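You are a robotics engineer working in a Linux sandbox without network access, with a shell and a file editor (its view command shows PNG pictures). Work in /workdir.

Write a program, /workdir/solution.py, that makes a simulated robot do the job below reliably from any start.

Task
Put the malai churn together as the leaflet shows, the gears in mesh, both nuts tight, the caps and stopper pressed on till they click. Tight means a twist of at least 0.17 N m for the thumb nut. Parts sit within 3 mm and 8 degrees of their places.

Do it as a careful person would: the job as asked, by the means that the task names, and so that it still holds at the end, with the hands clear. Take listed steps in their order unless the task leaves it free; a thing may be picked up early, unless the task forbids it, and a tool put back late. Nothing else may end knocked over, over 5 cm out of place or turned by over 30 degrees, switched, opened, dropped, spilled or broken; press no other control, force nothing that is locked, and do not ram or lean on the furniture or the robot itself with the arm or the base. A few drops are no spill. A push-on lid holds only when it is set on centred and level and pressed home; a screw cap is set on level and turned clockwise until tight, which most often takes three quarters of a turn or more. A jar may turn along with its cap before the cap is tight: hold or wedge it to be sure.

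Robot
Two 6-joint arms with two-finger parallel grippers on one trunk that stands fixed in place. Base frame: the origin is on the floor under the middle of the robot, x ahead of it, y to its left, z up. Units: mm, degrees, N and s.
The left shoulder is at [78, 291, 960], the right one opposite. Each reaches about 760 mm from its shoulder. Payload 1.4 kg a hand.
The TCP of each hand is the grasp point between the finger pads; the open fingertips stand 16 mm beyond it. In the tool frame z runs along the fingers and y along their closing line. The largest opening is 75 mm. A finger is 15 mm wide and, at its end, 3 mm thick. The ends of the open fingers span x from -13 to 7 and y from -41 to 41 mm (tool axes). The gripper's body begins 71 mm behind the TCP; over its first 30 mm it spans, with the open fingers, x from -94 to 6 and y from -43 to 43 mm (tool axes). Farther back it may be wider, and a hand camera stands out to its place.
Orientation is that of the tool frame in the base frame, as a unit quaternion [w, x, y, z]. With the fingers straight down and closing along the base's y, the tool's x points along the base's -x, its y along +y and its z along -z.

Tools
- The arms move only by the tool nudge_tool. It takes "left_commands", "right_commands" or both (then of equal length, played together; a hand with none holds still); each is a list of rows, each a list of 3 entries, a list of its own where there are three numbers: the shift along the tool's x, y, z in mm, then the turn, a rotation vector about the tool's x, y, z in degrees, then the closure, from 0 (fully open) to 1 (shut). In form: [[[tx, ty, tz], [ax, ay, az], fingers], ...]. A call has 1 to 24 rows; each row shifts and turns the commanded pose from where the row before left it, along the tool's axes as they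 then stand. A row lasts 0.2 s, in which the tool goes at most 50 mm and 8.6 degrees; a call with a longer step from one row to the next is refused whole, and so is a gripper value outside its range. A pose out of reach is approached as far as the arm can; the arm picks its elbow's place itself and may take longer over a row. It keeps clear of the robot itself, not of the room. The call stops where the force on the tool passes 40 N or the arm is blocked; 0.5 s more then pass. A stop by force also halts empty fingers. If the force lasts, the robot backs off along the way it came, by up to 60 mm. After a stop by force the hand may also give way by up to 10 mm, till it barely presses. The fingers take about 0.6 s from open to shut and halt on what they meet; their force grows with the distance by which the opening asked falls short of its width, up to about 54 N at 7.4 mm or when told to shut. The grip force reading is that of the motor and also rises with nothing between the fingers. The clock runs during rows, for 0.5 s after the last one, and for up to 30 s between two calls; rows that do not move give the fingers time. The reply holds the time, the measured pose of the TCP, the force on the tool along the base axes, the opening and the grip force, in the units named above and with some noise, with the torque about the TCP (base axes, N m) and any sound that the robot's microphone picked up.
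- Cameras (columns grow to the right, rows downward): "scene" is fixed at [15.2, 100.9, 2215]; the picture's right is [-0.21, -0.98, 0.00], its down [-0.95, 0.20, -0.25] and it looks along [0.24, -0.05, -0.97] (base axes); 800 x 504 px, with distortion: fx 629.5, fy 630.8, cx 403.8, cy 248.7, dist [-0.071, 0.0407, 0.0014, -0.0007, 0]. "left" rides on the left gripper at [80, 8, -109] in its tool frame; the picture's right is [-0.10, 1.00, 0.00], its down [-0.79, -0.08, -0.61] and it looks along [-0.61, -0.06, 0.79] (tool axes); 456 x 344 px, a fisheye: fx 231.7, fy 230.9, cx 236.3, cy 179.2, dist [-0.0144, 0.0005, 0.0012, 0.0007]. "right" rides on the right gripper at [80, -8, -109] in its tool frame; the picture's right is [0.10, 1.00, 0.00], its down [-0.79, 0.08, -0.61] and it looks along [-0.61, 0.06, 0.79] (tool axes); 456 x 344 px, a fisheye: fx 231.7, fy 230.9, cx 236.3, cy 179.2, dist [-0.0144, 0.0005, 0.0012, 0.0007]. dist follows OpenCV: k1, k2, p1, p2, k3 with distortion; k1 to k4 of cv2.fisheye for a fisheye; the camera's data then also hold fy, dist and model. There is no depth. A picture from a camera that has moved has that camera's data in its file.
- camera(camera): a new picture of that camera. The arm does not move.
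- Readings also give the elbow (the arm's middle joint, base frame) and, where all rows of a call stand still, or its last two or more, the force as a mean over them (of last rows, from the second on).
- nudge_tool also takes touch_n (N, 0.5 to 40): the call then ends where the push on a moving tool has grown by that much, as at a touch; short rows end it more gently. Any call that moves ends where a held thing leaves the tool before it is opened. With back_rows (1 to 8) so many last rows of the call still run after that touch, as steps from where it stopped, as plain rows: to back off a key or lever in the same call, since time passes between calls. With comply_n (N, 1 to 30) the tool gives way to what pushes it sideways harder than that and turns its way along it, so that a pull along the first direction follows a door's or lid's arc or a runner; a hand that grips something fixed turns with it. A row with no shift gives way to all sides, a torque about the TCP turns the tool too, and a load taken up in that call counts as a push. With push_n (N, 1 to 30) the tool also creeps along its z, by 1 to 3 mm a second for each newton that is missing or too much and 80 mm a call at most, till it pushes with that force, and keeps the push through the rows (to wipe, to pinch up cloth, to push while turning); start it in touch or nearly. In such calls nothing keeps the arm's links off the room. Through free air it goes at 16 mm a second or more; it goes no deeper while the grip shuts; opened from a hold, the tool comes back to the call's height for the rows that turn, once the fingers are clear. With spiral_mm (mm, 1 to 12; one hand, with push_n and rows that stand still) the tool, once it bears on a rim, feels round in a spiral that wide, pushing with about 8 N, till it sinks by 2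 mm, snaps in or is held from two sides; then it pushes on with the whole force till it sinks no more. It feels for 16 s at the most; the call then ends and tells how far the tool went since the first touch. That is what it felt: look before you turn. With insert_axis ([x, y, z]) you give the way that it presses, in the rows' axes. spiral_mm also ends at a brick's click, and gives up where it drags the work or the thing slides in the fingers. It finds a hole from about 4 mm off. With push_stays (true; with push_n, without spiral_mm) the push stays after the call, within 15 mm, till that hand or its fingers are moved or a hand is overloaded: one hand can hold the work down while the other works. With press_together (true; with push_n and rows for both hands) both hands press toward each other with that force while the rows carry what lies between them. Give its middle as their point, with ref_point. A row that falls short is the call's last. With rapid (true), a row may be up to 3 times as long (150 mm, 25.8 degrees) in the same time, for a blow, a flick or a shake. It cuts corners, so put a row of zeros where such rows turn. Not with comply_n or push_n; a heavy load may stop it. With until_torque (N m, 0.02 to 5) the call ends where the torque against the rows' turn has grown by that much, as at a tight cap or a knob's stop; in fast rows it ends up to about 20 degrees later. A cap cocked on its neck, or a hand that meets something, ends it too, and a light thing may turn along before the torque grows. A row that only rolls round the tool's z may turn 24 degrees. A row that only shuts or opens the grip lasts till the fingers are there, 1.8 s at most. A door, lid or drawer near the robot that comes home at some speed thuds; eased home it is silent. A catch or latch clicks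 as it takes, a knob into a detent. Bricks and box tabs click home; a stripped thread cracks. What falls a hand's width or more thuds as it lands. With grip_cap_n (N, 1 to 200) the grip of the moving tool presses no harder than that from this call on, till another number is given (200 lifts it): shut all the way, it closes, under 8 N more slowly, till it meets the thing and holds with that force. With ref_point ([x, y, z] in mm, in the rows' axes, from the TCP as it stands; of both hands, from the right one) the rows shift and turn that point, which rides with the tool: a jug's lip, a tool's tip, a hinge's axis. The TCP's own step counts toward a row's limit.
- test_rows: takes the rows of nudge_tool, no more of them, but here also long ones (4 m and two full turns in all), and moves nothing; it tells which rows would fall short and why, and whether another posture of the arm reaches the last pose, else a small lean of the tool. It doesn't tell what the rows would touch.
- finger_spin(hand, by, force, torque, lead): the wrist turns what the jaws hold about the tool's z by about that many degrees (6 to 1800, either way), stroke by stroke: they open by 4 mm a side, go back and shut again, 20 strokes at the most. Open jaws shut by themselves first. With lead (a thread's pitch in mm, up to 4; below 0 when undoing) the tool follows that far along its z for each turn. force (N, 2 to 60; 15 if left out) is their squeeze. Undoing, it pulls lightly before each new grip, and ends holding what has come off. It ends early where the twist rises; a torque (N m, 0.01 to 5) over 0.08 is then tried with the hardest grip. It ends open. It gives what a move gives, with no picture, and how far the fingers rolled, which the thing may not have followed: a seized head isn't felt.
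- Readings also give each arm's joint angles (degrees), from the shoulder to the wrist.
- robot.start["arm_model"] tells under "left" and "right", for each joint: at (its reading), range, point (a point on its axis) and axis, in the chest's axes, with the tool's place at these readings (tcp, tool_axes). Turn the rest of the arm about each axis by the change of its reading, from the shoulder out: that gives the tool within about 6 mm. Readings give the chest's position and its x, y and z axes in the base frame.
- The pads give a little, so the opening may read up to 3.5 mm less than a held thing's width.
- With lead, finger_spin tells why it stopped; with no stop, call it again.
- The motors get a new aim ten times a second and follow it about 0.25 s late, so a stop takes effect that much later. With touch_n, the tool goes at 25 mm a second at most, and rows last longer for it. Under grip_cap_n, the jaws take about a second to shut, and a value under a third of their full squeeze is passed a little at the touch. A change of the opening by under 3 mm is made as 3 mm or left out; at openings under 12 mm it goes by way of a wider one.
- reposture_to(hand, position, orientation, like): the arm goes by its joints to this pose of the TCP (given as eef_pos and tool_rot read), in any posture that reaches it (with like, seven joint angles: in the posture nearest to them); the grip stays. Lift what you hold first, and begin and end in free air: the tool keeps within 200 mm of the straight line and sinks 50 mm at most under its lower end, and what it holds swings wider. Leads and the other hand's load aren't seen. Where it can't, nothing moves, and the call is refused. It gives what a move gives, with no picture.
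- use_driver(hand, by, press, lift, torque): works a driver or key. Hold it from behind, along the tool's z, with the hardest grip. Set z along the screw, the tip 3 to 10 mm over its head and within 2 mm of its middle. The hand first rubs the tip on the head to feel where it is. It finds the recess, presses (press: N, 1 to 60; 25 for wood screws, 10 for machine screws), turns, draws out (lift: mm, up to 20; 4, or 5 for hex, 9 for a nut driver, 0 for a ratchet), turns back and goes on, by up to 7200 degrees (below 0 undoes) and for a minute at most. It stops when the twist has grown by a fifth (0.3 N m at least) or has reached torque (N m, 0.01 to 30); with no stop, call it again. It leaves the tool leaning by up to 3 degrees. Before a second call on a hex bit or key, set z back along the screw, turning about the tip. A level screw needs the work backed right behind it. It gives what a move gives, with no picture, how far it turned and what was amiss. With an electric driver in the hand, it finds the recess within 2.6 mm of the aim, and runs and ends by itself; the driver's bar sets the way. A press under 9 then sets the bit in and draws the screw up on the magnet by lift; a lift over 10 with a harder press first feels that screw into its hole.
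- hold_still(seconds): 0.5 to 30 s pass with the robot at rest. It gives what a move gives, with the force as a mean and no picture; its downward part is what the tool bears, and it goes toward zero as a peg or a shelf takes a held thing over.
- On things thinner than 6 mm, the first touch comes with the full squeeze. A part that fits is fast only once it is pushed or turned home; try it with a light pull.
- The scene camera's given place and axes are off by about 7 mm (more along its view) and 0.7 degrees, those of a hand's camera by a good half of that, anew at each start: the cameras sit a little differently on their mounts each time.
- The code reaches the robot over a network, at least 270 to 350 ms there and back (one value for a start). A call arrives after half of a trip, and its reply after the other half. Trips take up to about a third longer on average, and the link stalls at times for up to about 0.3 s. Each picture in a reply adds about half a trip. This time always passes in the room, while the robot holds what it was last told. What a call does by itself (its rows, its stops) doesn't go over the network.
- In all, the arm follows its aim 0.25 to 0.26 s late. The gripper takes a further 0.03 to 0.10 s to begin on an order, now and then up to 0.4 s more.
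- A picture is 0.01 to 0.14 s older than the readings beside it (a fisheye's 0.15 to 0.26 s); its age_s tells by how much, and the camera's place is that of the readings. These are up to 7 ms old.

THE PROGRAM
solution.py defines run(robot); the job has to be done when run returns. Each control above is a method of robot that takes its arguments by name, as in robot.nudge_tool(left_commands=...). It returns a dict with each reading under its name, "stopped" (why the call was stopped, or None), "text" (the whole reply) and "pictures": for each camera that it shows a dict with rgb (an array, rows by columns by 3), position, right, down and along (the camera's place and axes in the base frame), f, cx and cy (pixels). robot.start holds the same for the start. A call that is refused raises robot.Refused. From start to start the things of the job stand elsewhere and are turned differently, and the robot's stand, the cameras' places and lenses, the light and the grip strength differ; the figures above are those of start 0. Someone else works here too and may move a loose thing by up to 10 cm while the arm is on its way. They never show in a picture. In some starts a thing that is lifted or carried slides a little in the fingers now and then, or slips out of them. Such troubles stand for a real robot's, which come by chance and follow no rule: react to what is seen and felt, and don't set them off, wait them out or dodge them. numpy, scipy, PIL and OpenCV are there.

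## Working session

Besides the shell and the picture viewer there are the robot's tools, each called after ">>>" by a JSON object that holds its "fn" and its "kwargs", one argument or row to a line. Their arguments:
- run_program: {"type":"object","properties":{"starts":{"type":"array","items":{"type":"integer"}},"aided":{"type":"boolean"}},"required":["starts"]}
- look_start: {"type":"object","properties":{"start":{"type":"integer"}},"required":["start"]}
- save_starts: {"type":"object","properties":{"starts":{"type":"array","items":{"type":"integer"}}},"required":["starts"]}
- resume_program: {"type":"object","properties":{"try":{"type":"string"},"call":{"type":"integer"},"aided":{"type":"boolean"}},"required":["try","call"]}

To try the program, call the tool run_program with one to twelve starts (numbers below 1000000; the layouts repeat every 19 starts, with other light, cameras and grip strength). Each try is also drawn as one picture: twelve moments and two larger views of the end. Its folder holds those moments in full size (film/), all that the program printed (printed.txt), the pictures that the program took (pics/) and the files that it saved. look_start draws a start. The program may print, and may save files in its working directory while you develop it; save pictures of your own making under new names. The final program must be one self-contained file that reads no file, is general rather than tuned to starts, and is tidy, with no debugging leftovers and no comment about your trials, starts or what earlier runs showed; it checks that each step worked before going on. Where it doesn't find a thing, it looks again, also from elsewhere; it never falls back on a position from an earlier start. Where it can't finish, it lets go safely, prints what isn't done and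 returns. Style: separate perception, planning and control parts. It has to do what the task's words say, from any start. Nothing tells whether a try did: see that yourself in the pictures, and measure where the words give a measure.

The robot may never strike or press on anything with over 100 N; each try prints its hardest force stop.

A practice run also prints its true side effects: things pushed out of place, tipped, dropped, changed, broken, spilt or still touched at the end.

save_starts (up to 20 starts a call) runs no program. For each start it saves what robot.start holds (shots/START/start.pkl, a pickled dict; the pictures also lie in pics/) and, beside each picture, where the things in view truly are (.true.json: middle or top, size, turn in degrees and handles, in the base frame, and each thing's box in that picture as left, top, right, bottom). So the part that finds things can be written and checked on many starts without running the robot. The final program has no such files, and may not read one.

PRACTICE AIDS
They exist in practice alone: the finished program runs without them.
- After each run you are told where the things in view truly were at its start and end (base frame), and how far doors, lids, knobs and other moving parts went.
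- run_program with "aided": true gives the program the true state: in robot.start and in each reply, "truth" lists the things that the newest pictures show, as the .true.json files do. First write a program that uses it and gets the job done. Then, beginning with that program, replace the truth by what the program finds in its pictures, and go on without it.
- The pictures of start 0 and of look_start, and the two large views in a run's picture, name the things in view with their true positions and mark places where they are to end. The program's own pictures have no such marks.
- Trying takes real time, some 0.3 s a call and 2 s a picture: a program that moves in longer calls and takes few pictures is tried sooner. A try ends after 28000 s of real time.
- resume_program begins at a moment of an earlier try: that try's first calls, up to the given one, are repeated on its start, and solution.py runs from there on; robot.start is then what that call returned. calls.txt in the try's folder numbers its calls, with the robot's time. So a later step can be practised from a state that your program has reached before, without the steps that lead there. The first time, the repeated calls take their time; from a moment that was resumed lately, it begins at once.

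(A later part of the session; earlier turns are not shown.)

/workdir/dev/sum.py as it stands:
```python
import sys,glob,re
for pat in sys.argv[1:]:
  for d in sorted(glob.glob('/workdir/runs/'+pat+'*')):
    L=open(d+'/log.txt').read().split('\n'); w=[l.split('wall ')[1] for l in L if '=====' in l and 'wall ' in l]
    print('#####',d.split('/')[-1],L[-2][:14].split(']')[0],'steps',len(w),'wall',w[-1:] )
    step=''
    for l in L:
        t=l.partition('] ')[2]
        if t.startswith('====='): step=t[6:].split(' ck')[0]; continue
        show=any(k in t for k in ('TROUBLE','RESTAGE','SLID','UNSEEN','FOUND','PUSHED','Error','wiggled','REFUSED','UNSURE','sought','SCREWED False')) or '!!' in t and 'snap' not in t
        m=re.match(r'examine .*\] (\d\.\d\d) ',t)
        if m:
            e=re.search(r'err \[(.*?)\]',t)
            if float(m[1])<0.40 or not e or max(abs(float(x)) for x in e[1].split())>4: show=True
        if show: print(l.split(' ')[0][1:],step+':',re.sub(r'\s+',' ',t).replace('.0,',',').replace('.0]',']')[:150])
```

>>> {"fn": "run_program", "kwargs": {
  "starts": [12,18,17,26,25,20,22,27,28,29,34,19],
  "aided": true
}}

```text
start 12: the program ran to its end; ended at 2538 s after 1244 calls; force stops 1, the hardest at 46 N; side effects: none; picture: runs/027_start12/film.png
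truly, at the start (base frame, mm): churn pot middle [363.0, 14.0, 792.0], turned -145.0 degrees; churn spindle middle [249.0, 200.0, 810.0], turned -92.0 degrees; churn paddle middle [211.0, 266.0, 759.0], turned -144.0 degrees; churn paddle middle [302.0, 308.0, 759.0], turned -92.0 degrees; paddle spacer middle [269.0, 415.0, 744.0], turned 89.0 degrees; churn lid middle [493.0, 318.0, 767.0], turned -134.0 degrees; brass bush middle [397.0, -363.0, 757.0], turned -119.0 degrees; small gear middle [455.0, -311.0, 759.0], turned 29.0 degrees; thrust ring middle [213.0, -369.0, 742.0], turned -158.0 degrees; crank gear middle [490.0, -229.0, 771.0], turned 30.0 degrees; axle cap middle [399.0, -307.0, 757.0], turned 101.0 degrees; spindle cap middle [235.0, -281.0, 757.0], turned 116.0 degrees; filler stopper middle [344.0, -286.0, 758.0], turned 66.0 degrees; thumb nut middle [278.0, -312.0, 757.0], turned 175.0 degrees; thumb nut middle [493.0, -369.0, 757.0], turned -46.0 degrees; gear board middle [366.0, -303.0, 745.0], turned -91.0 degrees
truly, at the end (base frame, mm): churn pot middle [280.0, -29.0, 792.0], turned -96.0 degrees; churn spindle middle [280.0, -30.0, 806.0], turned -172.0 degrees; churn lid middle [279.0, -30.0, 844.0], turned 84.0 degrees; brass bush middle [279.0, -30.0, 832.0], turned -57.0 degrees; small gear middle [280.0, -30.0, 848.0], turned 126.0 degrees; crank gear middle [235.0, -26.0, 861.0], turned 81.0 degrees; axle cap middle [236.0, -25.0, 861.0], turned 123.0 degrees; spindle cap middle [280.0, -30.0, 865.0], turned 81.0 degrees; filler stopper middle [315.0, -34.0, 833.0], turned 104.0 degrees; thumb nut middle [288.0, 43.0, 838.0], turned 168.0 degrees; thumb nut middle [272.0, -102.0, 838.0], turned 5.0 degrees; gear board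 middle [366.0, -303.0, 745.0], turned -90.0 degrees; paddle board middle [341.0, 267.0, 754.0], turned -92.0 degrees
The churn is put together.

start 18: the program ran to its end; ended at 2065 s after 1023 calls; force stops 0; side effects: none; picture: runs/027_start18/film.png
truly, at the start (base frame, mm): churn pot middle [329.0, -29.0, 792.0], turned -48.0 degrees; churn spindle middle [267.0, 169.0, 810.0], turned -89.0 degrees; churn paddle middle [355.0, 346.0, 759.0], turned -16.0 degrees; churn paddle middle [193.0, 159.0, 751.0], turned 113.0 degrees; paddle spacer middle [523.0, 152.0, 744.0], turned 177.0 degrees; churn lid middle [412.0, 201.0, 769.0], turned 98.0 degrees; brass bush middle [271.0, -226.0, 757.0], turned -85.0 degrees; small gear middle [508.0, -236.0, 759.0], turned -118.0 degrees; thrust ring middle [234.0, -285.0, 751.0], turned 97.0 degrees; crank gear middle [506.0, -338.0, 771.0], turned 62.0 degrees; axle cap middle [422.0, -260.0, 757.0], turned 158.0 degrees; spindle cap middle [246.0, -343.0, 757.0], turned -171.0 degrees; filler stopper middle [297.0, -395.0, 758.0], turned 134.0 degrees; thumb nut middle [335.0, -341.0, 757.0], turned 176.0 degrees; thumb nut middle [286.0, -349.0, 757.0], turned 78.0 degrees; gear board middle [378.0, -298.0, 745.0], turned -85.0 degrees
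truly, at the end (base frame, mm): churn pot middle [330.0, -30.0, 792.0], turned -54.0 degrees; churn spindle middle [330.0, -30.0, 806.0], turned -108.0 degrees; churn lid middle [330.0, -30.0, 844.0], turned 126.0 degrees; brass bush middle [330.0, -30.0, 832.0], turned -96.0 degrees; small gear middle [330.0, -30.0, 848.0], turned -168.0 degrees; thrust ring middle [294.0, -56.0, 838.0], turned 143.0 degrees; crank gear middle [294.0, -57.0, 861.0], turned 128.0 degrees; axle cap middle [294.0, -56.0, 861.0], turned -153.0 degrees; spindle cap middle [330.0, -30.0, 865.0], turned -63.0 degrees; filler stopper middle [359.0, -9.0, 833.0], turned -166.0 degrees; thumb nut middle [287.0, 30.0, 838.0], turned -133.0 degrees; thumb nut middle [373.0, -89.0, 838.0], turned 115.0 degrees; gear board middle [378.0, -298.0, 745.0], turned -85.0 degrees; paddle board middle [355.0, 241.0, 754.0], turned -89.0 degrees
The churn is put together.

start 17: the program ran to its end; ended at 2000 s after 927 calls; force stops 0; side effects: none; picture: runs/027_start17/film.png
truly, at the start (base frame, mm): churn pot middle [251.0, 104.0, 792.0], turned -125.0 degrees; churn spindle middle [243.0, 377.0, 810.0], turned -80.0 degrees; churn paddle middle [188.0, 441.0, 759.0], turned 28.0 degrees; churn paddle middle [233.0, 560.0, 759.0], turned 126.0 degrees; paddle spacer middle [323.0, 348.0, 754.0], turned -94.0 degrees; churn lid middle [388.0, 530.0, 769.0], turned -166.0 degrees; brass bush middle [298.0, -166.0, 757.0], turned 61.0 degrees; small gear middle [331.0, -107.0, 759.0], turned -142.0 degrees; thrust ring middle [245.0, -77.0, 752.0], turned -72.0 degrees; crank gear middle [411.0, -132.0, 771.0], turned -139.0 degrees; axle cap middle [418.0,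 -215.0, 757.0], turned -91.0 degrees; spindle cap middle [167.0, -162.0, 747.0], turned -100.0 degrees; filler stopper middle [305.0, -216.0, 758.0], turned -95.0 degrees; thumb nut middle [257.0, -145.0, 757.0], turned -107.0 degrees; thumb nut middle [456.0, -250.0, 757.0], turned 39.0 degrees; gear board middle [340.0, -153.0, 745.0], turned -95.0 degrees
truly, at the end (base frame, mm): churn pot middle [282.0, 52.0, 792.0], turned -56.0 degrees; churn spindle middle [282.0, 52.0, 806.0], turned -121.0 degrees; churn lid middle [281.0, 51.0, 844.0], turned 124.0 degrees; brass bush middle [281.0, 51.0, 832.0], turned 73.0 degrees; small gear middle [281.0, 51.0, 848.0], turned -123.0 degrees; thrust ring middle [245.0, 27.0, 838.0], turned -100.0 degrees; crank gear middle [245.0, 26.0, 861.0], turned 124.0 degrees; axle cap middle [418.0, -215.0, 757.0], turned -91.0 degrees; spindle cap middle [167.0, -162.0, 747.0], turned -100.0 degrees; filler stopper middle [311.0, 72.0, 833.0], turned -75.0 degrees; thumb nut middle [323.0, -8.0, 838.0], turned -144.0 degrees; thumb nut middle [240.0, 112.0, 838.0], turned 83.0 degrees; paddle board middle [320.0, 461.0, 754.0], turned -80.0 degrees; gear board middle [340.0, -153.0, 745.0], turned -95.0 degrees
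Not fitted: spindle cap, axle cap
ENOUGH 927

start 26: the program ran to its end; ended at 1905 s after 975 calls; force stops 0; side effects: none; picture: runs/027_start26/film.png
truly, at the start (base frame, mm): churn pot middle [457.0, -51.0, 792.0], turned 20.0 degrees; churn spindle middle [305.0, 169.0, 810.0], turned -92.0 degrees; churn paddle middle [280.0, 241.0, 759.0], turned -26.0 degrees; churn paddle middle [456.0, 123.0, 759.0], turned -166.0 degrees; paddle spacer middle [361.0, 198.0, 754.0], turned 69.0 degrees; churn lid middle [543.0, 294.0, 768.0], turned -21.0 degrees; brass bush middle [344.0, -412.0, 757.0], turned -159.0 degrees; small gear middle [264.0, -391.0, 749.0], turned 28.0 degrees; thrust ring middle [407.0, -424.0, 752.0], turned 144.0 degrees; crank gear middle [341.0, -274.0, 771.0], turned -171.0 degrees; axle cap middle [444.0, -344.0, 757.0], turned 15.0 degrees; spindle cap middle [374.0, -364.0, 757.0], turned 121.0 degrees; filler stopper middle [437.0, -287.0, 758.0], turned 91.0 degrees; thumb nut middle [543.0, -269.0, 757.0], turned 95.0 degrees; thumb nut middle [508.0, -315.0, 757.0], turned -77.0 degrees; gear board middle [441.0, -339.0, 745.0], turned -92.0 degrees
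truly, at the end (base frame, mm): churn pot middle [314.0, 2.0, 792.0], turned -34.0 degrees; churn spindle middle [313.0, 2.0, 806.0], turned -99.0 degrees; churn lid middle [313.0, 2.0, 844.0], turned -34.0 degrees; brass bush middle [313.0, 1.0, 832.0], turned -102.0 degrees; small gear middle [313.0, 2.0, 848.0], turned 141.0 degrees; crank gear middle [338.0, 39.0, 861.0], turned -34.0 degrees; axle cap middle [337.0, 38.0, 861.0], turned 70.0 degrees; spindle cap middle [313.0, 2.0, 865.0], turned -172.0 degrees; filler stopper middle [293.0, -28.0, 833.0], turned 145.0 degrees; thumb nut middle [374.0, -39.0, 838.0], turned 76.0 degrees; thumb nut middle [253.0, 43.0, 838.0], turned -12.0 degrees; paddle board middle [397.0, 236.0, 754.0], turned -92.0 degrees; gear board middle [441.0, -339.0, 745.0], turned -92.0 degrees
The churn is put together.

start 25: the program ran to its end; ended at 2005 s after 1033 calls; force stops 0; side effects: none; picture: runs/027_start25/film.png
truly, at the start (base frame, mm): churn pot middle [398.0, 57.0, 792.0], turned -7.0 degrees; churn spindle middle [323.0, 270.0, 810.0], turned -98.0 degrees; churn paddle middle [293.0, 472.0, 758.0], turned -11.0 degrees; churn paddle middle [278.0, 393.0, 749.0], turned -103.0 degrees; paddle spacer middle [248.0, 247.0, 744.0], turned 96.0 degrees; churn lid middle [454.0, 418.0, 769.0], turned 163.0 degrees; brass bush middle [264.0, -157.0, 757.0], turned 60.0 degrees; small gear middle [397.0, -185.0, 759.0], turned -24.0 degrees; thrust ring middle [372.0, -182.0, 752.0], turned 98.0 degrees; crank gear middle [467.0, -177.0, 771.0], turned 89.0 degrees; axle cap middle [352.0, -245.0, 757.0], turned -28.0 degrees; spindle cap middle [353.0, -285.0, 757.0], turned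 -77.0 degrees; filler stopper middle [260.0, -297.0, 751.0], turned -29.0 degrees; thumb nut middle [469.0, -296.0, 757.0], turned 40.0 degrees; thumb nut middle [321.0, -188.0, 757.0], turned 174.0 degrees; gear board middle [406.0, -211.0, 745.0], turned -86.0 degrees
truly, at the end (base frame, mm): churn pot middle [313.0, 3.0, 792.0], turned -38.0 degrees; churn spindle middle [313.0, 3.0, 806.0], turned -103.0 degrees; churn lid middle [312.0, 3.0, 844.0], turned 142.0 degrees; brass bush middle [313.0, 3.0, 832.0], turned 59.0 degrees; small gear middle [313.0, 2.0, 848.0], turned -44.0 degrees; thrust ring middle [285.0, -32.0, 838.0], turned 135.0 degrees; crank gear middle [285.0, -32.0, 861.0], turned 143.0 degrees; axle cap middle [285.0, -32.0, 861.0], turned 9.0 degrees; spindle cap middle [313.0, 3.0, 865.0], turned -32.0 degrees; filler stopper middle [334.0, 31.0, 833.0], turned 136.0 degrees; thumb nut middle [371.0, -42.0, 838.0], turned 58.0 degrees; thumb nut middle [255.0, 47.0, 838.0], turned -162.0 degrees; paddle board middle [423.0, 327.0, 754.0], turned -98.0 degrees; gear board middle [406.0, -211.0, 745.0], turned -86.0 degrees
The churn is put together.

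start 20: the program ran to its end; ended at 2064 s after 1052 calls; force stops 0; side effects: none; picture: runs/027_start20/film.png
truly, at the start (base frame, mm): churn pot middle [385.0, -15.0, 792.0], turned -114.0 degrees; churn spindle middle [328.0, 204.0, 810.0], turned -91.0 degrees; churn paddle middle [342.0, 365.0, 759.0], turned 68.0 degrees; churn paddle middle [259.0, 358.0, 749.0], turned 94.0 degrees; paddle spacer middle [354.0, 239.0, 754.0], turned 47.0 degrees; churn lid middle [574.0, 319.0, 767.0], turned -79.0 degrees; brass bush middle [392.0, -272.0, 757.0], turned -78.0 degrees; small gear middle [314.0, -392.0, 759.0], turned 93.0 degrees; thrust ring middle [271.0, -330.0, 748.0], turned -165.0 degrees; crank gear middle [487.0, -255.0, 771.0], turned -90.0 degrees; axle cap middle [582.0, -226.0, 747.0], turned 60.0 degrees; spindle cap middle [474.0, -311.0, 757.0], turned 70.0 degrees; filler stopper middle [409.0, -332.0, 758.0], turned -175.0 degrees; thumb nut middle [528.0, -388.0, 757.0], turned 57.0 degrees; thumb nut middle [329.0, -334.0, 757.0], turned 76.0 degrees; gear board middle [417.0, -310.0, 745.0], turned -90.0 degrees
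truly, at the end (base frame, mm): churn pot middle [300.0, -14.0, 792.0], turned -64.0 degrees; churn spindle middle [300.0, -14.0, 806.0], turned -126.0 degrees; churn lid middle [299.0, -15.0, 844.0], turned 116.0 degrees; brass bush middle [300.0, -14.0, 832.0], turned -37.0 degrees; small gear middle [300.0, -14.0, 848.0], turned 114.0 degrees; thrust ring middle [260.0, -34.0, 838.0], turned 167.0 degrees; crank gear middle [260.0, -35.0, 861.0], turned 116.0 degrees; axle cap middle [260.0, -34.0, 861.0], turned 17.0 degrees; spindle cap middle [300.0, -14.0, 865.0], turned 118.0 degrees; filler stopper middle [332.0, 1.0, 833.0], turned -131.0 degrees; thumb nut middle [332.0, -80.0, 838.0], turned 38.0 degrees; thumb nut middle [267.0, 51.0, 838.0], turned 114.0 degrees; gear board middle [417.0, -310.0, 745.0], turned -90.0 degrees; paddle board middle [419.0, 273.0, 754.0], turned -91.0 degrees
The churn is put together.

start 22: the program ran to its end; ended at 2174 s after 1141 calls; force stops 0; side effects: none; picture: runs/027_start22/film.png
truly, at the start (base frame, mm): churn pot middle [486.0, 119.0, 792.0], turned -28.0 degrees; churn spindle middle [373.0, 361.0, 810.0], turned -92.0 degrees; churn paddle middle [300.0, 459.0, 751.0], turned 80.0 degrees; churn paddle middle [438.0, 575.0, 751.0], turned -141.0 degrees; paddle spacer middle [334.0, 276.0, 744.0], turned 168.0 degrees; churn lid middle [553.0, 343.0, 769.0], turned -171.0 degrees; brass bush middle [469.0, -152.0, 757.0], turned -10.0 degrees; small gear middle [421.0, -65.0, 759.0], turned 61.0 degrees; thrust ring middle [423.0, -177.0, 752.0], turned 71.0 degrees; crank gear middle [317.0, -130.0, 769.0], turned 94.0 degrees; axle cap middle [600.0, -102.0, 757.0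], turned -104.0 degrees; spindle cap middle [387.0, -182.0, 757.0], turned 5.0 degrees; filler stopper middle [391.0, -241.0, 758.0], turned 149.0 degrees; thumb nut middle [389.0, -140.0, 757.0], turned -27.0 degrees; thumb nut middle [601.0, -250.0, 757.0], turned -41.0 degrees; gear board middle [467.0, -160.0, 745.0], turned -90.0 degrees
truly, at the end (base frame, mm): churn pot middle [340.0, 50.0, 792.0], turned -36.0 degrees; churn spindle middle [341.0, 50.0, 806.0], turned -96.0 degrees; churn lid middle [341.0, 49.0, 844.0], turned 144.0 degrees; brass bush middle [341.0, 50.0, 832.0], turned 13.0 degrees; small gear middle [341.0, 50.0, 848.0], turned 144.0 degrees; thrust ring middle [315.0, 14.0, 838.0], turned 97.0 degrees; crank gear middle [315.0, 14.0, 861.0], turned 144.0 degrees; axle cap middle [315.0, 14.0, 861.0], turned -60.0 degrees; spindle cap middle [341.0, 50.0, 865.0], turned 42.0 degrees; filler stopper middle [362.0, 78.0, 833.0], turned -171.0 degrees; thumb nut middle [281.0, 93.0, 838.0], turned -8.0 degrees; thumb nut middle [400.0, 7.0, 838.0], turned -15.0 degrees; paddle board middle [465.0, 428.0, 754.0], turned -92.0 degrees; gear board middle [467.0, -160.0, 745.0], turned -90.0 degrees
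The churn is put together.

start 27: the program ran to its end; ended at 1468 s after 678 calls; force stops 0; side effects: none; picture: runs/027_start27/film.png
truly, at the start (base frame, mm): churn pot middle [393.0, 57.0, 792.0], turned 23.0 degrees; churn spindle middle [315.0, 278.0, 810.0], turned -102.0 degrees; churn paddle middle [282.0, 313.0, 759.0], turned 77.0 degrees; churn paddle middle [386.0, 376.0, 759.0], turned -102.0 degrees; paddle spacer middle [620.0, 115.0, 744.0], turned 124.0 degrees; churn lid middle [529.0, 327.0, 769.0], turned -171.0 degrees; brass bush middle [261.0, -318.0, 751.0], turned 88.0 degrees; small gear middle [357.0, -302.0, 759.0], turned -98.0 degrees; thrust ring middle [363.0, -180.0, 752.0], turned 161.0 degrees; crank gear middle [457.0, -244.0, 771.0], turned -161.0 degrees; axle cap middle [386.0, -355.0, 757.0], turned 141.0 degrees; spindle cap middle [523.0, -206.0, 757.0], turned 92.0 degrees; filler stopper middle [561.0, -304.0, 752.0], turned 60.0 degrees; thumb nut middle [275.0, -244.0, 757.0], turned 162.0 degrees; thumb nut middle [534.0, -243.0, 757.0], turned -180.0 degrees; gear board middle [410.0, -272.0, 745.0], turned -88.0 degrees
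truly, at the end (base frame, mm): churn pot middle [314.0, -3.0, 792.0], turned -51.0 degrees; churn spindle middle [315.0, 278.0, 810.0], turned -102.0 degrees; churn paddle middle [282.0, 313.0, 759.0], turned 77.0 degrees; churn paddle middle [386.0, 376.0, 759.0], turned -102.0 degrees; paddle spacer middle [620.0, 115.0, 744.0], turned 124.0 degrees; churn lid middle [529.0, 327.0, 769.0], turned -171.0 degrees; brass bush middle [261.0, -318.0, 751.0], turned 88.0 degrees; small gear middle [357.0, -302.0, 759.0], turned -98.0 degrees; thrust ring middle [363.0, -180.0, 752.0], turned 161.0 degrees; crank gear middle [457.0, -244.0, 771.0], turned -161.0 degrees; axle cap middle [386.0, -355.0, 757.0], turned 141.0 degrees; spindle cap middle [523.0, -206.0, 757.0], turned 92.0 degrees; filler stopper middle [561.0, -304.0, 752.0], turned 60.0 degrees; thumb nut middle [275.0, -244.0, 757.0], turned 162.0 degrees; thumb nut middle [534.0, -243.0, 757.0], turned -180.0 degrees; paddle board middle [418.0, 329.0, 754.0], turned -102.0 degrees
Not fitted: spindle, paddle, spacer, paddle, lid, ring, bush, stopper, nut, nut, crank, gear, spindle cap, axle cap

start 28: the program ran to its end; ended at 2052 s after 1048 calls; force stops 0; side effects: none; picture: runs/027_start28/film.png
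truly, at the start (base frame, mm): churn pot middle [431.0, 4.0, 792.0], turned 35.0 degrees; churn spindle middle [390.0, 237.0, 810.0], turned -87.0 degrees; churn paddle middle [331.0, 175.0, 749.0], turned 108.0 degrees; churn paddle middle [447.0, 223.0, 759.0], turned 121.0 degrees; paddle spacer middle [308.0, 386.0, 744.0], turned 20.0 degrees; churn lid middle [621.0, 363.0, 768.0], turned 132.0 degrees; brass bush middle [570.0, -274.0, 757.0], turned -39.0 degrees; small gear middle [473.0, -194.0, 759.0], turned -69.0 degrees; thrust ring middle [435.0, -354.0, 752.0], turned 169.0 degrees; crank gear middle [590.0, -173.0, 771.0], turned 147.0 degrees; axle cap middle [313.0, -163.0, 749.0], turned 92.0 degrees; spindle cap middle [312.0, -222.0, 747.0], turned -50.0 degrees; filler stopper middle [420.0, -244.0, 758.0], turned -102.0 degrees; thumb nut middle [359.0, -350.0, 757.0], turned 0.0 degrees; thumb nut middle [437.0, -306.0, 757.0], turned -142.0 degrees; gear board middle [467.0, -260.0, 745.0], turned -90.0 degrees
truly, at the end (base frame, mm): churn pot middle [358.0, 2.0, 792.0], turned -40.0 degrees; churn lid middle [357.0, 2.0, 844.0], turned 140.0 degrees; brass bush middle [358.0, 2.0, 832.0], turned 9.0 degrees; small gear middle [358.0, 2.0, 848.0], turned -45.0 degrees; crank gear middle [329.0, -31.0, 861.0], turned 141.0 degrees; axle cap middle [333.0, 109.0, 747.0], turned 118.0 degrees; spindle cap middle [358.0, 2.0, 865.0], turned -36.0 degrees; filler stopper middle [380.0, 30.0, 833.0], turned -68.0 degrees; thumb nut middle [414.0, -45.0, 838.0], turned 33.0 degrees; thumb nut middle [302.0, 49.0, 838.0], turned -98.0 degrees; paddle board middle [476.0, 312.0, 754.0], turned -87.0 degrees; gear board middle [467.0,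 -260.0, 745.0], turned -90.0 degrees
Not fitted: axle cap
ENOUGH 1048

start 29: the program ran to its end; ended at 2092 s after 1083 calls; force stops 0; side effects: none; picture: runs/027_start29/film.png
truly, at the start (base frame, mm): churn pot middle [379.0, -3.0, 792.0], turned 5.0 degrees; churn spindle middle [277.0, 250.0, 810.0], turned -90.0 degrees; churn paddle middle [429.0, 424.0, 759.0], turned 65.0 degrees; churn paddle middle [194.0, 294.0, 751.0], turned 100.0 degrees; paddle spacer middle [265.0, 189.0, 750.0], turned -131.0 degrees; churn lid middle [395.0, 245.0, 769.0], turned -62.0 degrees; brass bush middle [378.0, -203.0, 757.0], turned 108.0 degrees; small gear middle [221.0, -293.0, 759.0], turned 70.0 degrees; thrust ring middle [383.0, -300.0, 752.0], turned 67.0 degrees; crank gear middle [460.0, -202.0, 771.0], turned 61.0 degrees; axle cap middle [400.0, -347.0, 757.0], turned -19.0 degrees; spindle cap middle [506.0, -293.0, 747.0], turned -158.0 degrees; filler stopper middle [370.0, -255.0, 758.0], turned 1.0 degrees; thumb nut middle [232.0, -355.0, 757.0], turned -94.0 degrees; thumb nut middle [297.0, -334.0, 757.0], turned -21.0 degrees; gear board middle [339.0, -288.0, 745.0], turned -92.0 degrees
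truly, at the end (base frame, mm): churn pot middle [323.0, 11.0, 792.0], turned -48.0 degrees; churn spindle middle [322.0, 11.0, 806.0], turned -110.0 degrees; churn lid middle [322.0, 11.0, 844.0], turned -48.0 degrees; brass bush middle [321.0, 11.0, 832.0], turned 132.0 degrees; small gear middle [322.0, 11.0, 848.0], turned -50.0 degrees; crank gear middle [354.0, 40.0, 861.0], turned -48.0 degrees; axle cap middle [355.0, 40.0, 861.0], turned 37.0 degrees; spindle cap middle [322.0, 11.0, 865.0], turned 100.0 degrees; filler stopper middle [295.0, -13.0, 833.0], turned 43.0 degrees; thumb nut middle [274.0, 66.0, 838.0], turned 23.0 degrees; thumb nut middle [371.0, -43.0, 838.0], turned 10.0 degrees; gear board middle [339.0, -288.0, 745.0], turned -92.0 degrees; paddle board middle [367.0, 320.0, 754.0], turned -90.0 degrees
The churn is put together.

start 34: the program ran to its end; ended at 2376 s after 1192 calls; force stops 0; side effects: none; picture: runs/027_start34/film.png
truly, at the start (base frame, mm): churn pot middle [427.0, -53.0, 792.0], turned -175.0 degrees; churn spindle middle [327.0, 150.0, 810.0], turned -90.0 degrees; churn paddle middle [388.0, 157.0, 759.0], turned 71.0 degrees; churn paddle middle [257.0, 315.0, 749.0], turned 113.0 degrees; paddle spacer middle [258.0, 222.0, 744.0], turned 162.0 degrees; churn lid middle [390.0, 356.0, 767.0], turned 175.0 degrees; brass bush middle [262.0, -311.0, 747.0], turned -175.0 degrees; small gear middle [402.0, -447.0, 759.0], turned -119.0 degrees; thrust ring middle [345.0, -369.0, 752.0], turned -48.0 degrees; crank gear middle [454.0, -335.0, 771.0], turned -9.0 degrees; axle cap middle [236.0, -433.0, 749.0], turned -103.0 degrees; spindle cap middle [288.0, -395.0, 757.0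], turned -142.0 degrees; filler stopper middle [544.0, -317.0, 758.0], turned 90.0 degrees; thumb nut middle [268.0, -366.0, 752.0], turned 91.0 degrees; thumb nut middle [527.0, -371.0, 757.0], turned 84.0 degrees; gear board middle [420.0, -364.0, 745.0], turned -88.0 degrees
truly, at the end (base frame, mm): churn pot middle [313.0, 2.0, 792.0], turned 131.0 degrees; churn lid middle [312.0, 2.0, 844.0], turned 131.0 degrees; brass bush middle [313.0, 2.0, 832.0], turned -30.0 degrees; small gear middle [313.0, 2.0, 848.0], turned -52.0 degrees; crank gear middle [279.0, -27.0, 861.0], turned 130.0 degrees; axle cap middle [279.0, -27.0, 861.0], turned -64.0 degrees; spindle cap middle [313.0, 2.0, 865.0], turned -65.0 degrees; filler stopper middle [339.0, 26.0, 833.0], turned 43.0 degrees; thumb nut middle [361.0, -53.0, 838.0], turned 134.0 degrees; thumb nut middle [265.0, 57.0, 838.0], turned 162.0 degrees; gear board middle [420.0, -364.0, 745.0], turned -88.0 degrees; paddle board middle [417.0, 220.0, 754.0], turned -90.0 degrees
The churn is put together.

start 19: the program ran to its end; ended at 1893 s after 961 calls; force stops 0; side effects: none; picture: runs/027_start19/film.png
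truly, at the start (base frame, mm): churn pot middle [466.0, 73.0, 792.0], turned 178.0 degrees; churn spindle middle [370.0, 305.0, 810.0], turned -99.0 degrees; churn paddle middle [317.0, 383.0, 751.0], turned -140.0 degrees; churn paddle middle [323.0, 510.0, 751.0], turned -102.0 degrees; churn lid middle [555.0, 441.0, 769.0], turned 140.0 degrees; brass bush middle [470.0, -218.0, 757.0], turned -141.0 degrees; small gear middle [319.0, -231.0, 755.0], turned 2.0 degrees; thrust ring middle [517.0, -281.0, 752.0], turned -73.0 degrees; crank gear middle [481.0, -139.0, 771.0], turned -35.0 degrees; axle cap middle [412.0, -178.0, 757.0], turned 89.0 degrees; spindle cap middle [311.0, -189.0, 747.0], turned 47.0 degrees; filler stopper middle [580.0, -266.0, 758.0], turned -159.0 degrees; thumb nut middle [396.0, -268.0, 757.0], turned -164.0 degrees; thumb nut middle [604.0, -131.0, 757.0], turned -16.0 degrees; paddle board middle [470.0, 361.0, 754.0], turned -99.0 degrees; gear board middle [467.0, -210.0, 745.0], turned -90.0 degrees
truly, at the end (base frame, mm): churn pot middle [359.0, 1.0, 792.0], turned 127.0 degrees; churn spindle middle [359.0, 1.0, 806.0], turned -116.0 degrees; churn lid middle [359.0, 1.0, 844.0], turned 127.0 degrees; brass bush middle [359.0, 0.0, 832.0], turned -114.0 degrees; small gear middle [359.0, 1.0, 848.0], turned -56.0 degrees; thrust ring middle [324.0, -25.0, 838.0], turned -23.0 degrees; crank gear middle [323.0, -26.0, 861.0], turned 126.0 degrees; axle cap middle [323.0, -26.0, 861.0], turned 122.0 degrees; spindle cap middle [359.0, 1.0, 865.0], turned 2.0 degrees; filler stopper middle [387.0, 22.0, 833.0], turned -119.0 degrees; thumb nut middle [403.0, -57.0, 838.0], turned -137.0 degrees; thumb nut middle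 [315.0, 60.0, 838.0], turned 6.0 degrees; paddle board middle [470.0, 361.0, 754.0], turned -98.0 degrees; gear board middle [467.0, -210.0, 745.0], turned -90.0 degrees
The churn is put together.
```

```bash
cd /workdir; python3 dev/sum.py 027 | grep -v "pot sought" | grep -i "start\|TROUBLE\|UNSEEN\|SLID\|UNSURE\|EXCEPTION\|!!\|dragging" | cut -c1-140 | head -70
```

```text
##### 027_start12 [1243 184s steps 14 wall ['3900']
374 ring: RESTAGE by dragging ring -0.6709343931126757 [ -0. -110. 0.] lean 15
414 ring: RESTAGE by dragging ring -0.6709343931126757 [ -0. -110. 0.] lean 15
448 ring: RESTAGE by dragging ring -0.48861283631872077 [ -0. -110. 0.] lean 15
481 ring: RESTAGE by dragging ring -0.5756242133083505 [ -0. -110. 0.] lean 15
514 ring: RESTAGE by dragging ring -0.5756242133083505 [ -0. -110. 0.] lean 15
548 ring: RESTAGE by dragging ring -0.10171730920512978 [ -0. -80. 0.] lean 26
563 ring:  !! stopped in row 17 (right hand): the force on the tool passed its limit at 46 N (the readings are from after the stop); the com
564 ring: TROUBLE the right arm fell short: stopped in row 17 (right hand): the force on the tool passed its limit at 46 N (the readings are
564 ring: RESTAGE by dragging ring 0.2705774751142019 [ -0. -80. 0.] lean 26
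567 ring: TROUBLE the ring is not where it was ck_567 rss 329
580 ring: RESTAGE by dragging ring 0.427529663762989 [ 0. -50. 0.] lean 26
777 nut: TROUBLE the nut does not go into its place ck_777 rss 334
##### 027_start17 [926 253s steps 13 wall ['2958']
880 spindle cap: TROUBLE there is no way to take the spindle cap to its place ck_880 rss 283
891 spindle cap: TROUBLE there is no way to take the spindle cap to its place ck_891 rss 320
903 spindle cap: TROUBLE there is no way to take the spindle cap to its place ck_903 rss 324
914 spindle cap: TROUBLE there is no way to take the spindle cap to its place ck_914 rss 326
926 spindle cap: TROUBLE there is no way to take the spindle cap to its place ck_926 rss 330
##### 027_start18 [1022 122s steps 14 wall ['3332']
247 paddle: TROUBLE the paddle is not where it was ck_247 rss 286
261 paddle: RESTAGE by dragging paddle -2.530495796367916 [ 55. -95.26 0. ] lean 30
395 ring:  SLID 0.22 0.39 [ 0.23 -0.33 -2.68 -0.26 -0.73 -0.92]
921 gear: TROUBLE the gear is not where it was ck_921 rss 287
##### 027_start19 [960 81s steps 14 wall ['3074']
520 nut:  POT UNSEEN 0.18
531 nut:  POT UNSEEN 0.20
540 nut:  POT UNSEEN 0.20
551 nut:  POT UNSEEN 0.23
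561 nut:  POT UNSEEN 0.23
571 nut:  POT UNSEEN 0.17
581 nut:  POT UNSEEN 0.22
591 nut:  POT UNSEEN 0.19
600 nut:  POT UNSEEN 0.16
614 nut:  POT UNSEEN 0.20
626 nut:  POT UNSEEN 0.18
##### 027_start20 [1051 93s steps 14 wall ['3176']
409 ring:  SLID 0.11 0.42 [ 0.33 -0.07 -9. -16.7 3.11 -0.02]
##### 027_start22 [1140 90s steps 14 wall ['3534']
671 nut:  SLID 0.25 0.47 [-0.25 -0.14 0.06 1.88 -2.77 -0.04]
731 nut: TROUBLE the nut does not go into its place ck_731 rss 288
##### 027_start25 [1032 92s steps 14 wall ['3170']
295 paddle: TROUBLE the paddle is not where it was ck_295 rss 287
##### 027_start26 [974 79s steps 14 wall ['3235']
160 spindle:  SLID 0.41 0.58 [ 0.85 0.03 -1.55 0.32 -0.68 0.2 ]
##### 027_start27 [678 52s steps 1 wall ['334']
##### 027_start28 [1047 96s steps 14 wall ['3070']
888 spindle cap: TROUBLE the spindle cap is not where it was ck_888 rss 284
976 axle cap: TROUBLE the axle cap is not where it was ck_976 rss 315
994 axle cap: TROUBLE the axle cap is not where it was ck_994 rss 329
1012 axle cap: TROUBLE the axle cap is not where it was ck_1012 rss 335
1029 axle cap: TROUBLE the axle cap is not where it was ck_1029 rss 344
1047 axle cap: TROUBLE the axle cap is not where it was ck_1047 rss 352
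##### 027_start29 [1082 89s steps 14 wall ['3376']
##### 027_start34 [1191 102s steps 14 wall ['3605']
442 stopper:  SLID 0.05 0.55 [ 0.09 -0.02 4.97 -1.9 1.17 0.01]
500 stopper: TROUBLE the stopper does not go into its place ck_500 rss 288
544 stopper:  SLID 0.12 0.55 [ 3.55 2.69 3.35 17.14 -18.67 -0.04]
544 stopper: TROUBLE the right arm cannot go straight on ck_544 rss 288
```

```bash
cd /workdir && grep -v "trim" runs/027_start27/log.txt | cut -c1-150 | grep "spindle" | head -12; grep -h "spindle 0" runs/027_*/log.txt | cut -c1-110
```

```text
[52 6s] spindle 0.10 TRUE [315.0, 278.0, 810.0] yaw -102 tilt 0 err [ 183.5 -477.8    0.3]
[114 29s] examine spindle cap [ 522.4  -203.99] 0.67 ('spindle cap', 'tilt 0', True, 'TRUE [523.0, -206.0, 757.0] yaw 92 tilt 0 err [-2.   1.3  0.8]')
[126 33s] ===== spindle ck_126 rss 277 wall 334
[157 35s] CHECK spindle 3 0.09 0.10 [0.29 0.17] [-2.06 -3.52  4.89 -0.41  0.08  0.16] TRUE [315.0, 278.0, 810.0] yaw -102 tilt 0 err [   0.2 -281.8   
[194 36s] spindle 0.10 TRUE [315.0, 278.0, 810.0] yaw -102 tilt 0 err [ 182.3 -475.8    0.3]
[200 37s] CHECK spindle 3 0.09 0.11 [0.28 1.89] [-3.05  0.04  1.82 -0.05  0.02  1.7 ] TRUE [315.0, 278.0, 810.0] yaw -102 tilt 0 err [   0.2 -281.8   
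[238 37s] spindle 0.10 TRUE [315.0, 278.0, 810.0] yaw -102 tilt 0 err [ 182.  -476.1    0.3]
[244 38s] CHECK spindle 3 0.11 0.11 [0.55 1.67] [-3.36 -2.82  2.05  0.2   0.19  9.15] TRUE [315.0, 278.0, 810.0] yaw -102 tilt 0 err [   0.2 -281.8   
[282 39s] spindle 0.10 TRUE [315.0, 278.0, 810.0] yaw -102 tilt 0 err [ 182.2 -476.4    0.3]
[288 40s] CHECK spindle 3 0.10 0.11 [0.22 2.24] [-3.4  -3.3   2.27 -0.07  0.14  6.09] TRUE [315.0, 278.0, 810.0] yaw -102 tilt 0 err [   0.2 -281.8   
[326 41s] spindle 0.11 TRUE [315.0, 278.0, 810.0] yaw -102 tilt 0 err [ 181.9 -476.4    0.3]
[332 41s] CHECK spindle 3 0.10 0.10 [0.42 3.12] [-3.57 -3.12  2.27  0.12  0.34  7.96] TRUE [315.0, 278.0, 810.0] yaw -102 tilt 0 err [   0.2 -281.8   
[52 7s] spindle 0.50 TRUE [249.0, 200.0, 810.0] yaw -92 tilt 0 err [-2.3 -1.3  0.3]
[52 7s] spindle 0.67 TRUE [243.0, 377.0, 810.0] yaw -80 tilt 0 err [-2.2  0.1  0.3]
[52 7s] spindle 0.55 TRUE [267.0, 169.0, 810.0] yaw -89 tilt 0 err [-1.7 -0.6  0.4]
[52 6s] spindle 0.53 TRUE [370.0, 305.0, 810.0] yaw -99 tilt 0 err [-0.4 -0.5  0.2]
[52 7s] spindle 0.66 TRUE [328.0, 204.0, 810.0] yaw -91 tilt 0 err [-0.3 -0.3  0.3]
[52 6s] spindle 0.65 TRUE [373.0, 361.0, 810.0] yaw -92 tilt 0 err [ 0.1 -0.6  0.3]
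[52 7s] spindle 0.55 TRUE [323.0, 270.0, 810.0] yaw -98 tilt 0 err [-1.  -1.   0.3]
[52 6s] spindle 0.64 TRUE [305.0, 169.0, 810.0] yaw -92 tilt 0 err [-1.8 -0.8  0.3]
[52 6s] spindle 0.10 TRUE [315.0, 278.0, 810.0] yaw -102 tilt 0 err [ 183.5 -477.8    0.3]
[194 36s] spindle 0.10 TRUE [315.0, 278.0, 810.0] yaw -102 tilt 0 err [ 182.3 -475.8    0.3]
[238 37s] spindle 0.10 TRUE [315.0, 278.0, 810.0] yaw -102 tilt 0 err [ 182.  -476.1    0.3]
[282 39s] spindle 0.10 TRUE [315.0, 278.0, 810.0] yaw -102 tilt 0 err [ 182.2 -476.4    0.3]
[326 41s] spindle 0.11 TRUE [315.0, 278.0, 810.0] yaw -102 tilt 0 err [ 181.9 -476.4    0.3]
[370 42s] spindle 0.10 TRUE [315.0, 278.0, 810.0] yaw -102 tilt 0 err [ 181.9 -476.4    0.2]
[414 44s] spindle 0.09 TRUE [315.0, 278.0, 810.0] yaw -102 tilt 0 err [ 182.  -476.4    0.3]
[458 45s] spindle 0.10 TRUE [315.0, 278.0, 810.0] yaw -102 tilt 0 err [ 182.1 -476.7    0.3]
[502 46s] spindle 0.10 TRUE [315.0, 278.0, 810.0] yaw -102 tilt 0 err [ 182.  -476.3    0.2]
[546 48s] spindle 0.10 TRUE [315.0, 278.0, 810.0] yaw -102 tilt 0 err [ 182.2 -476.4    0.2]
[590 49s] spindle 0.10 TRUE [315.0, 278.0, 810.0] yaw -102 tilt 0 err [ 181.9 -476.4    0.2]
[634 50s] spindle 0.10 TRUE [315.0, 278.0, 810.0] yaw -102 tilt 0 err [ 182.3 -476.5    0.3]
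[678 52s] spindle 0.10 TRUE [315.0, 278.0, 810.0] yaw -102 tilt 0 err [ 182.2 -476.4    0.3]
[52 7s] spindle 0.62 TRUE [390.0, 237.0, 810.0] yaw -87 tilt 0 err [ 0.3 -1.3  0.3]
[52 7s] spindle 0.61 TRUE [277.0, 250.0, 810.0] yaw -90 tilt 0 err [-1.4 -0.8  0.3]
[52 7s] spindle 0.53 TRUE [327.0, 150.0, 810.0] yaw -90 tilt 0 err [-1.  -0.9  0.4]
```

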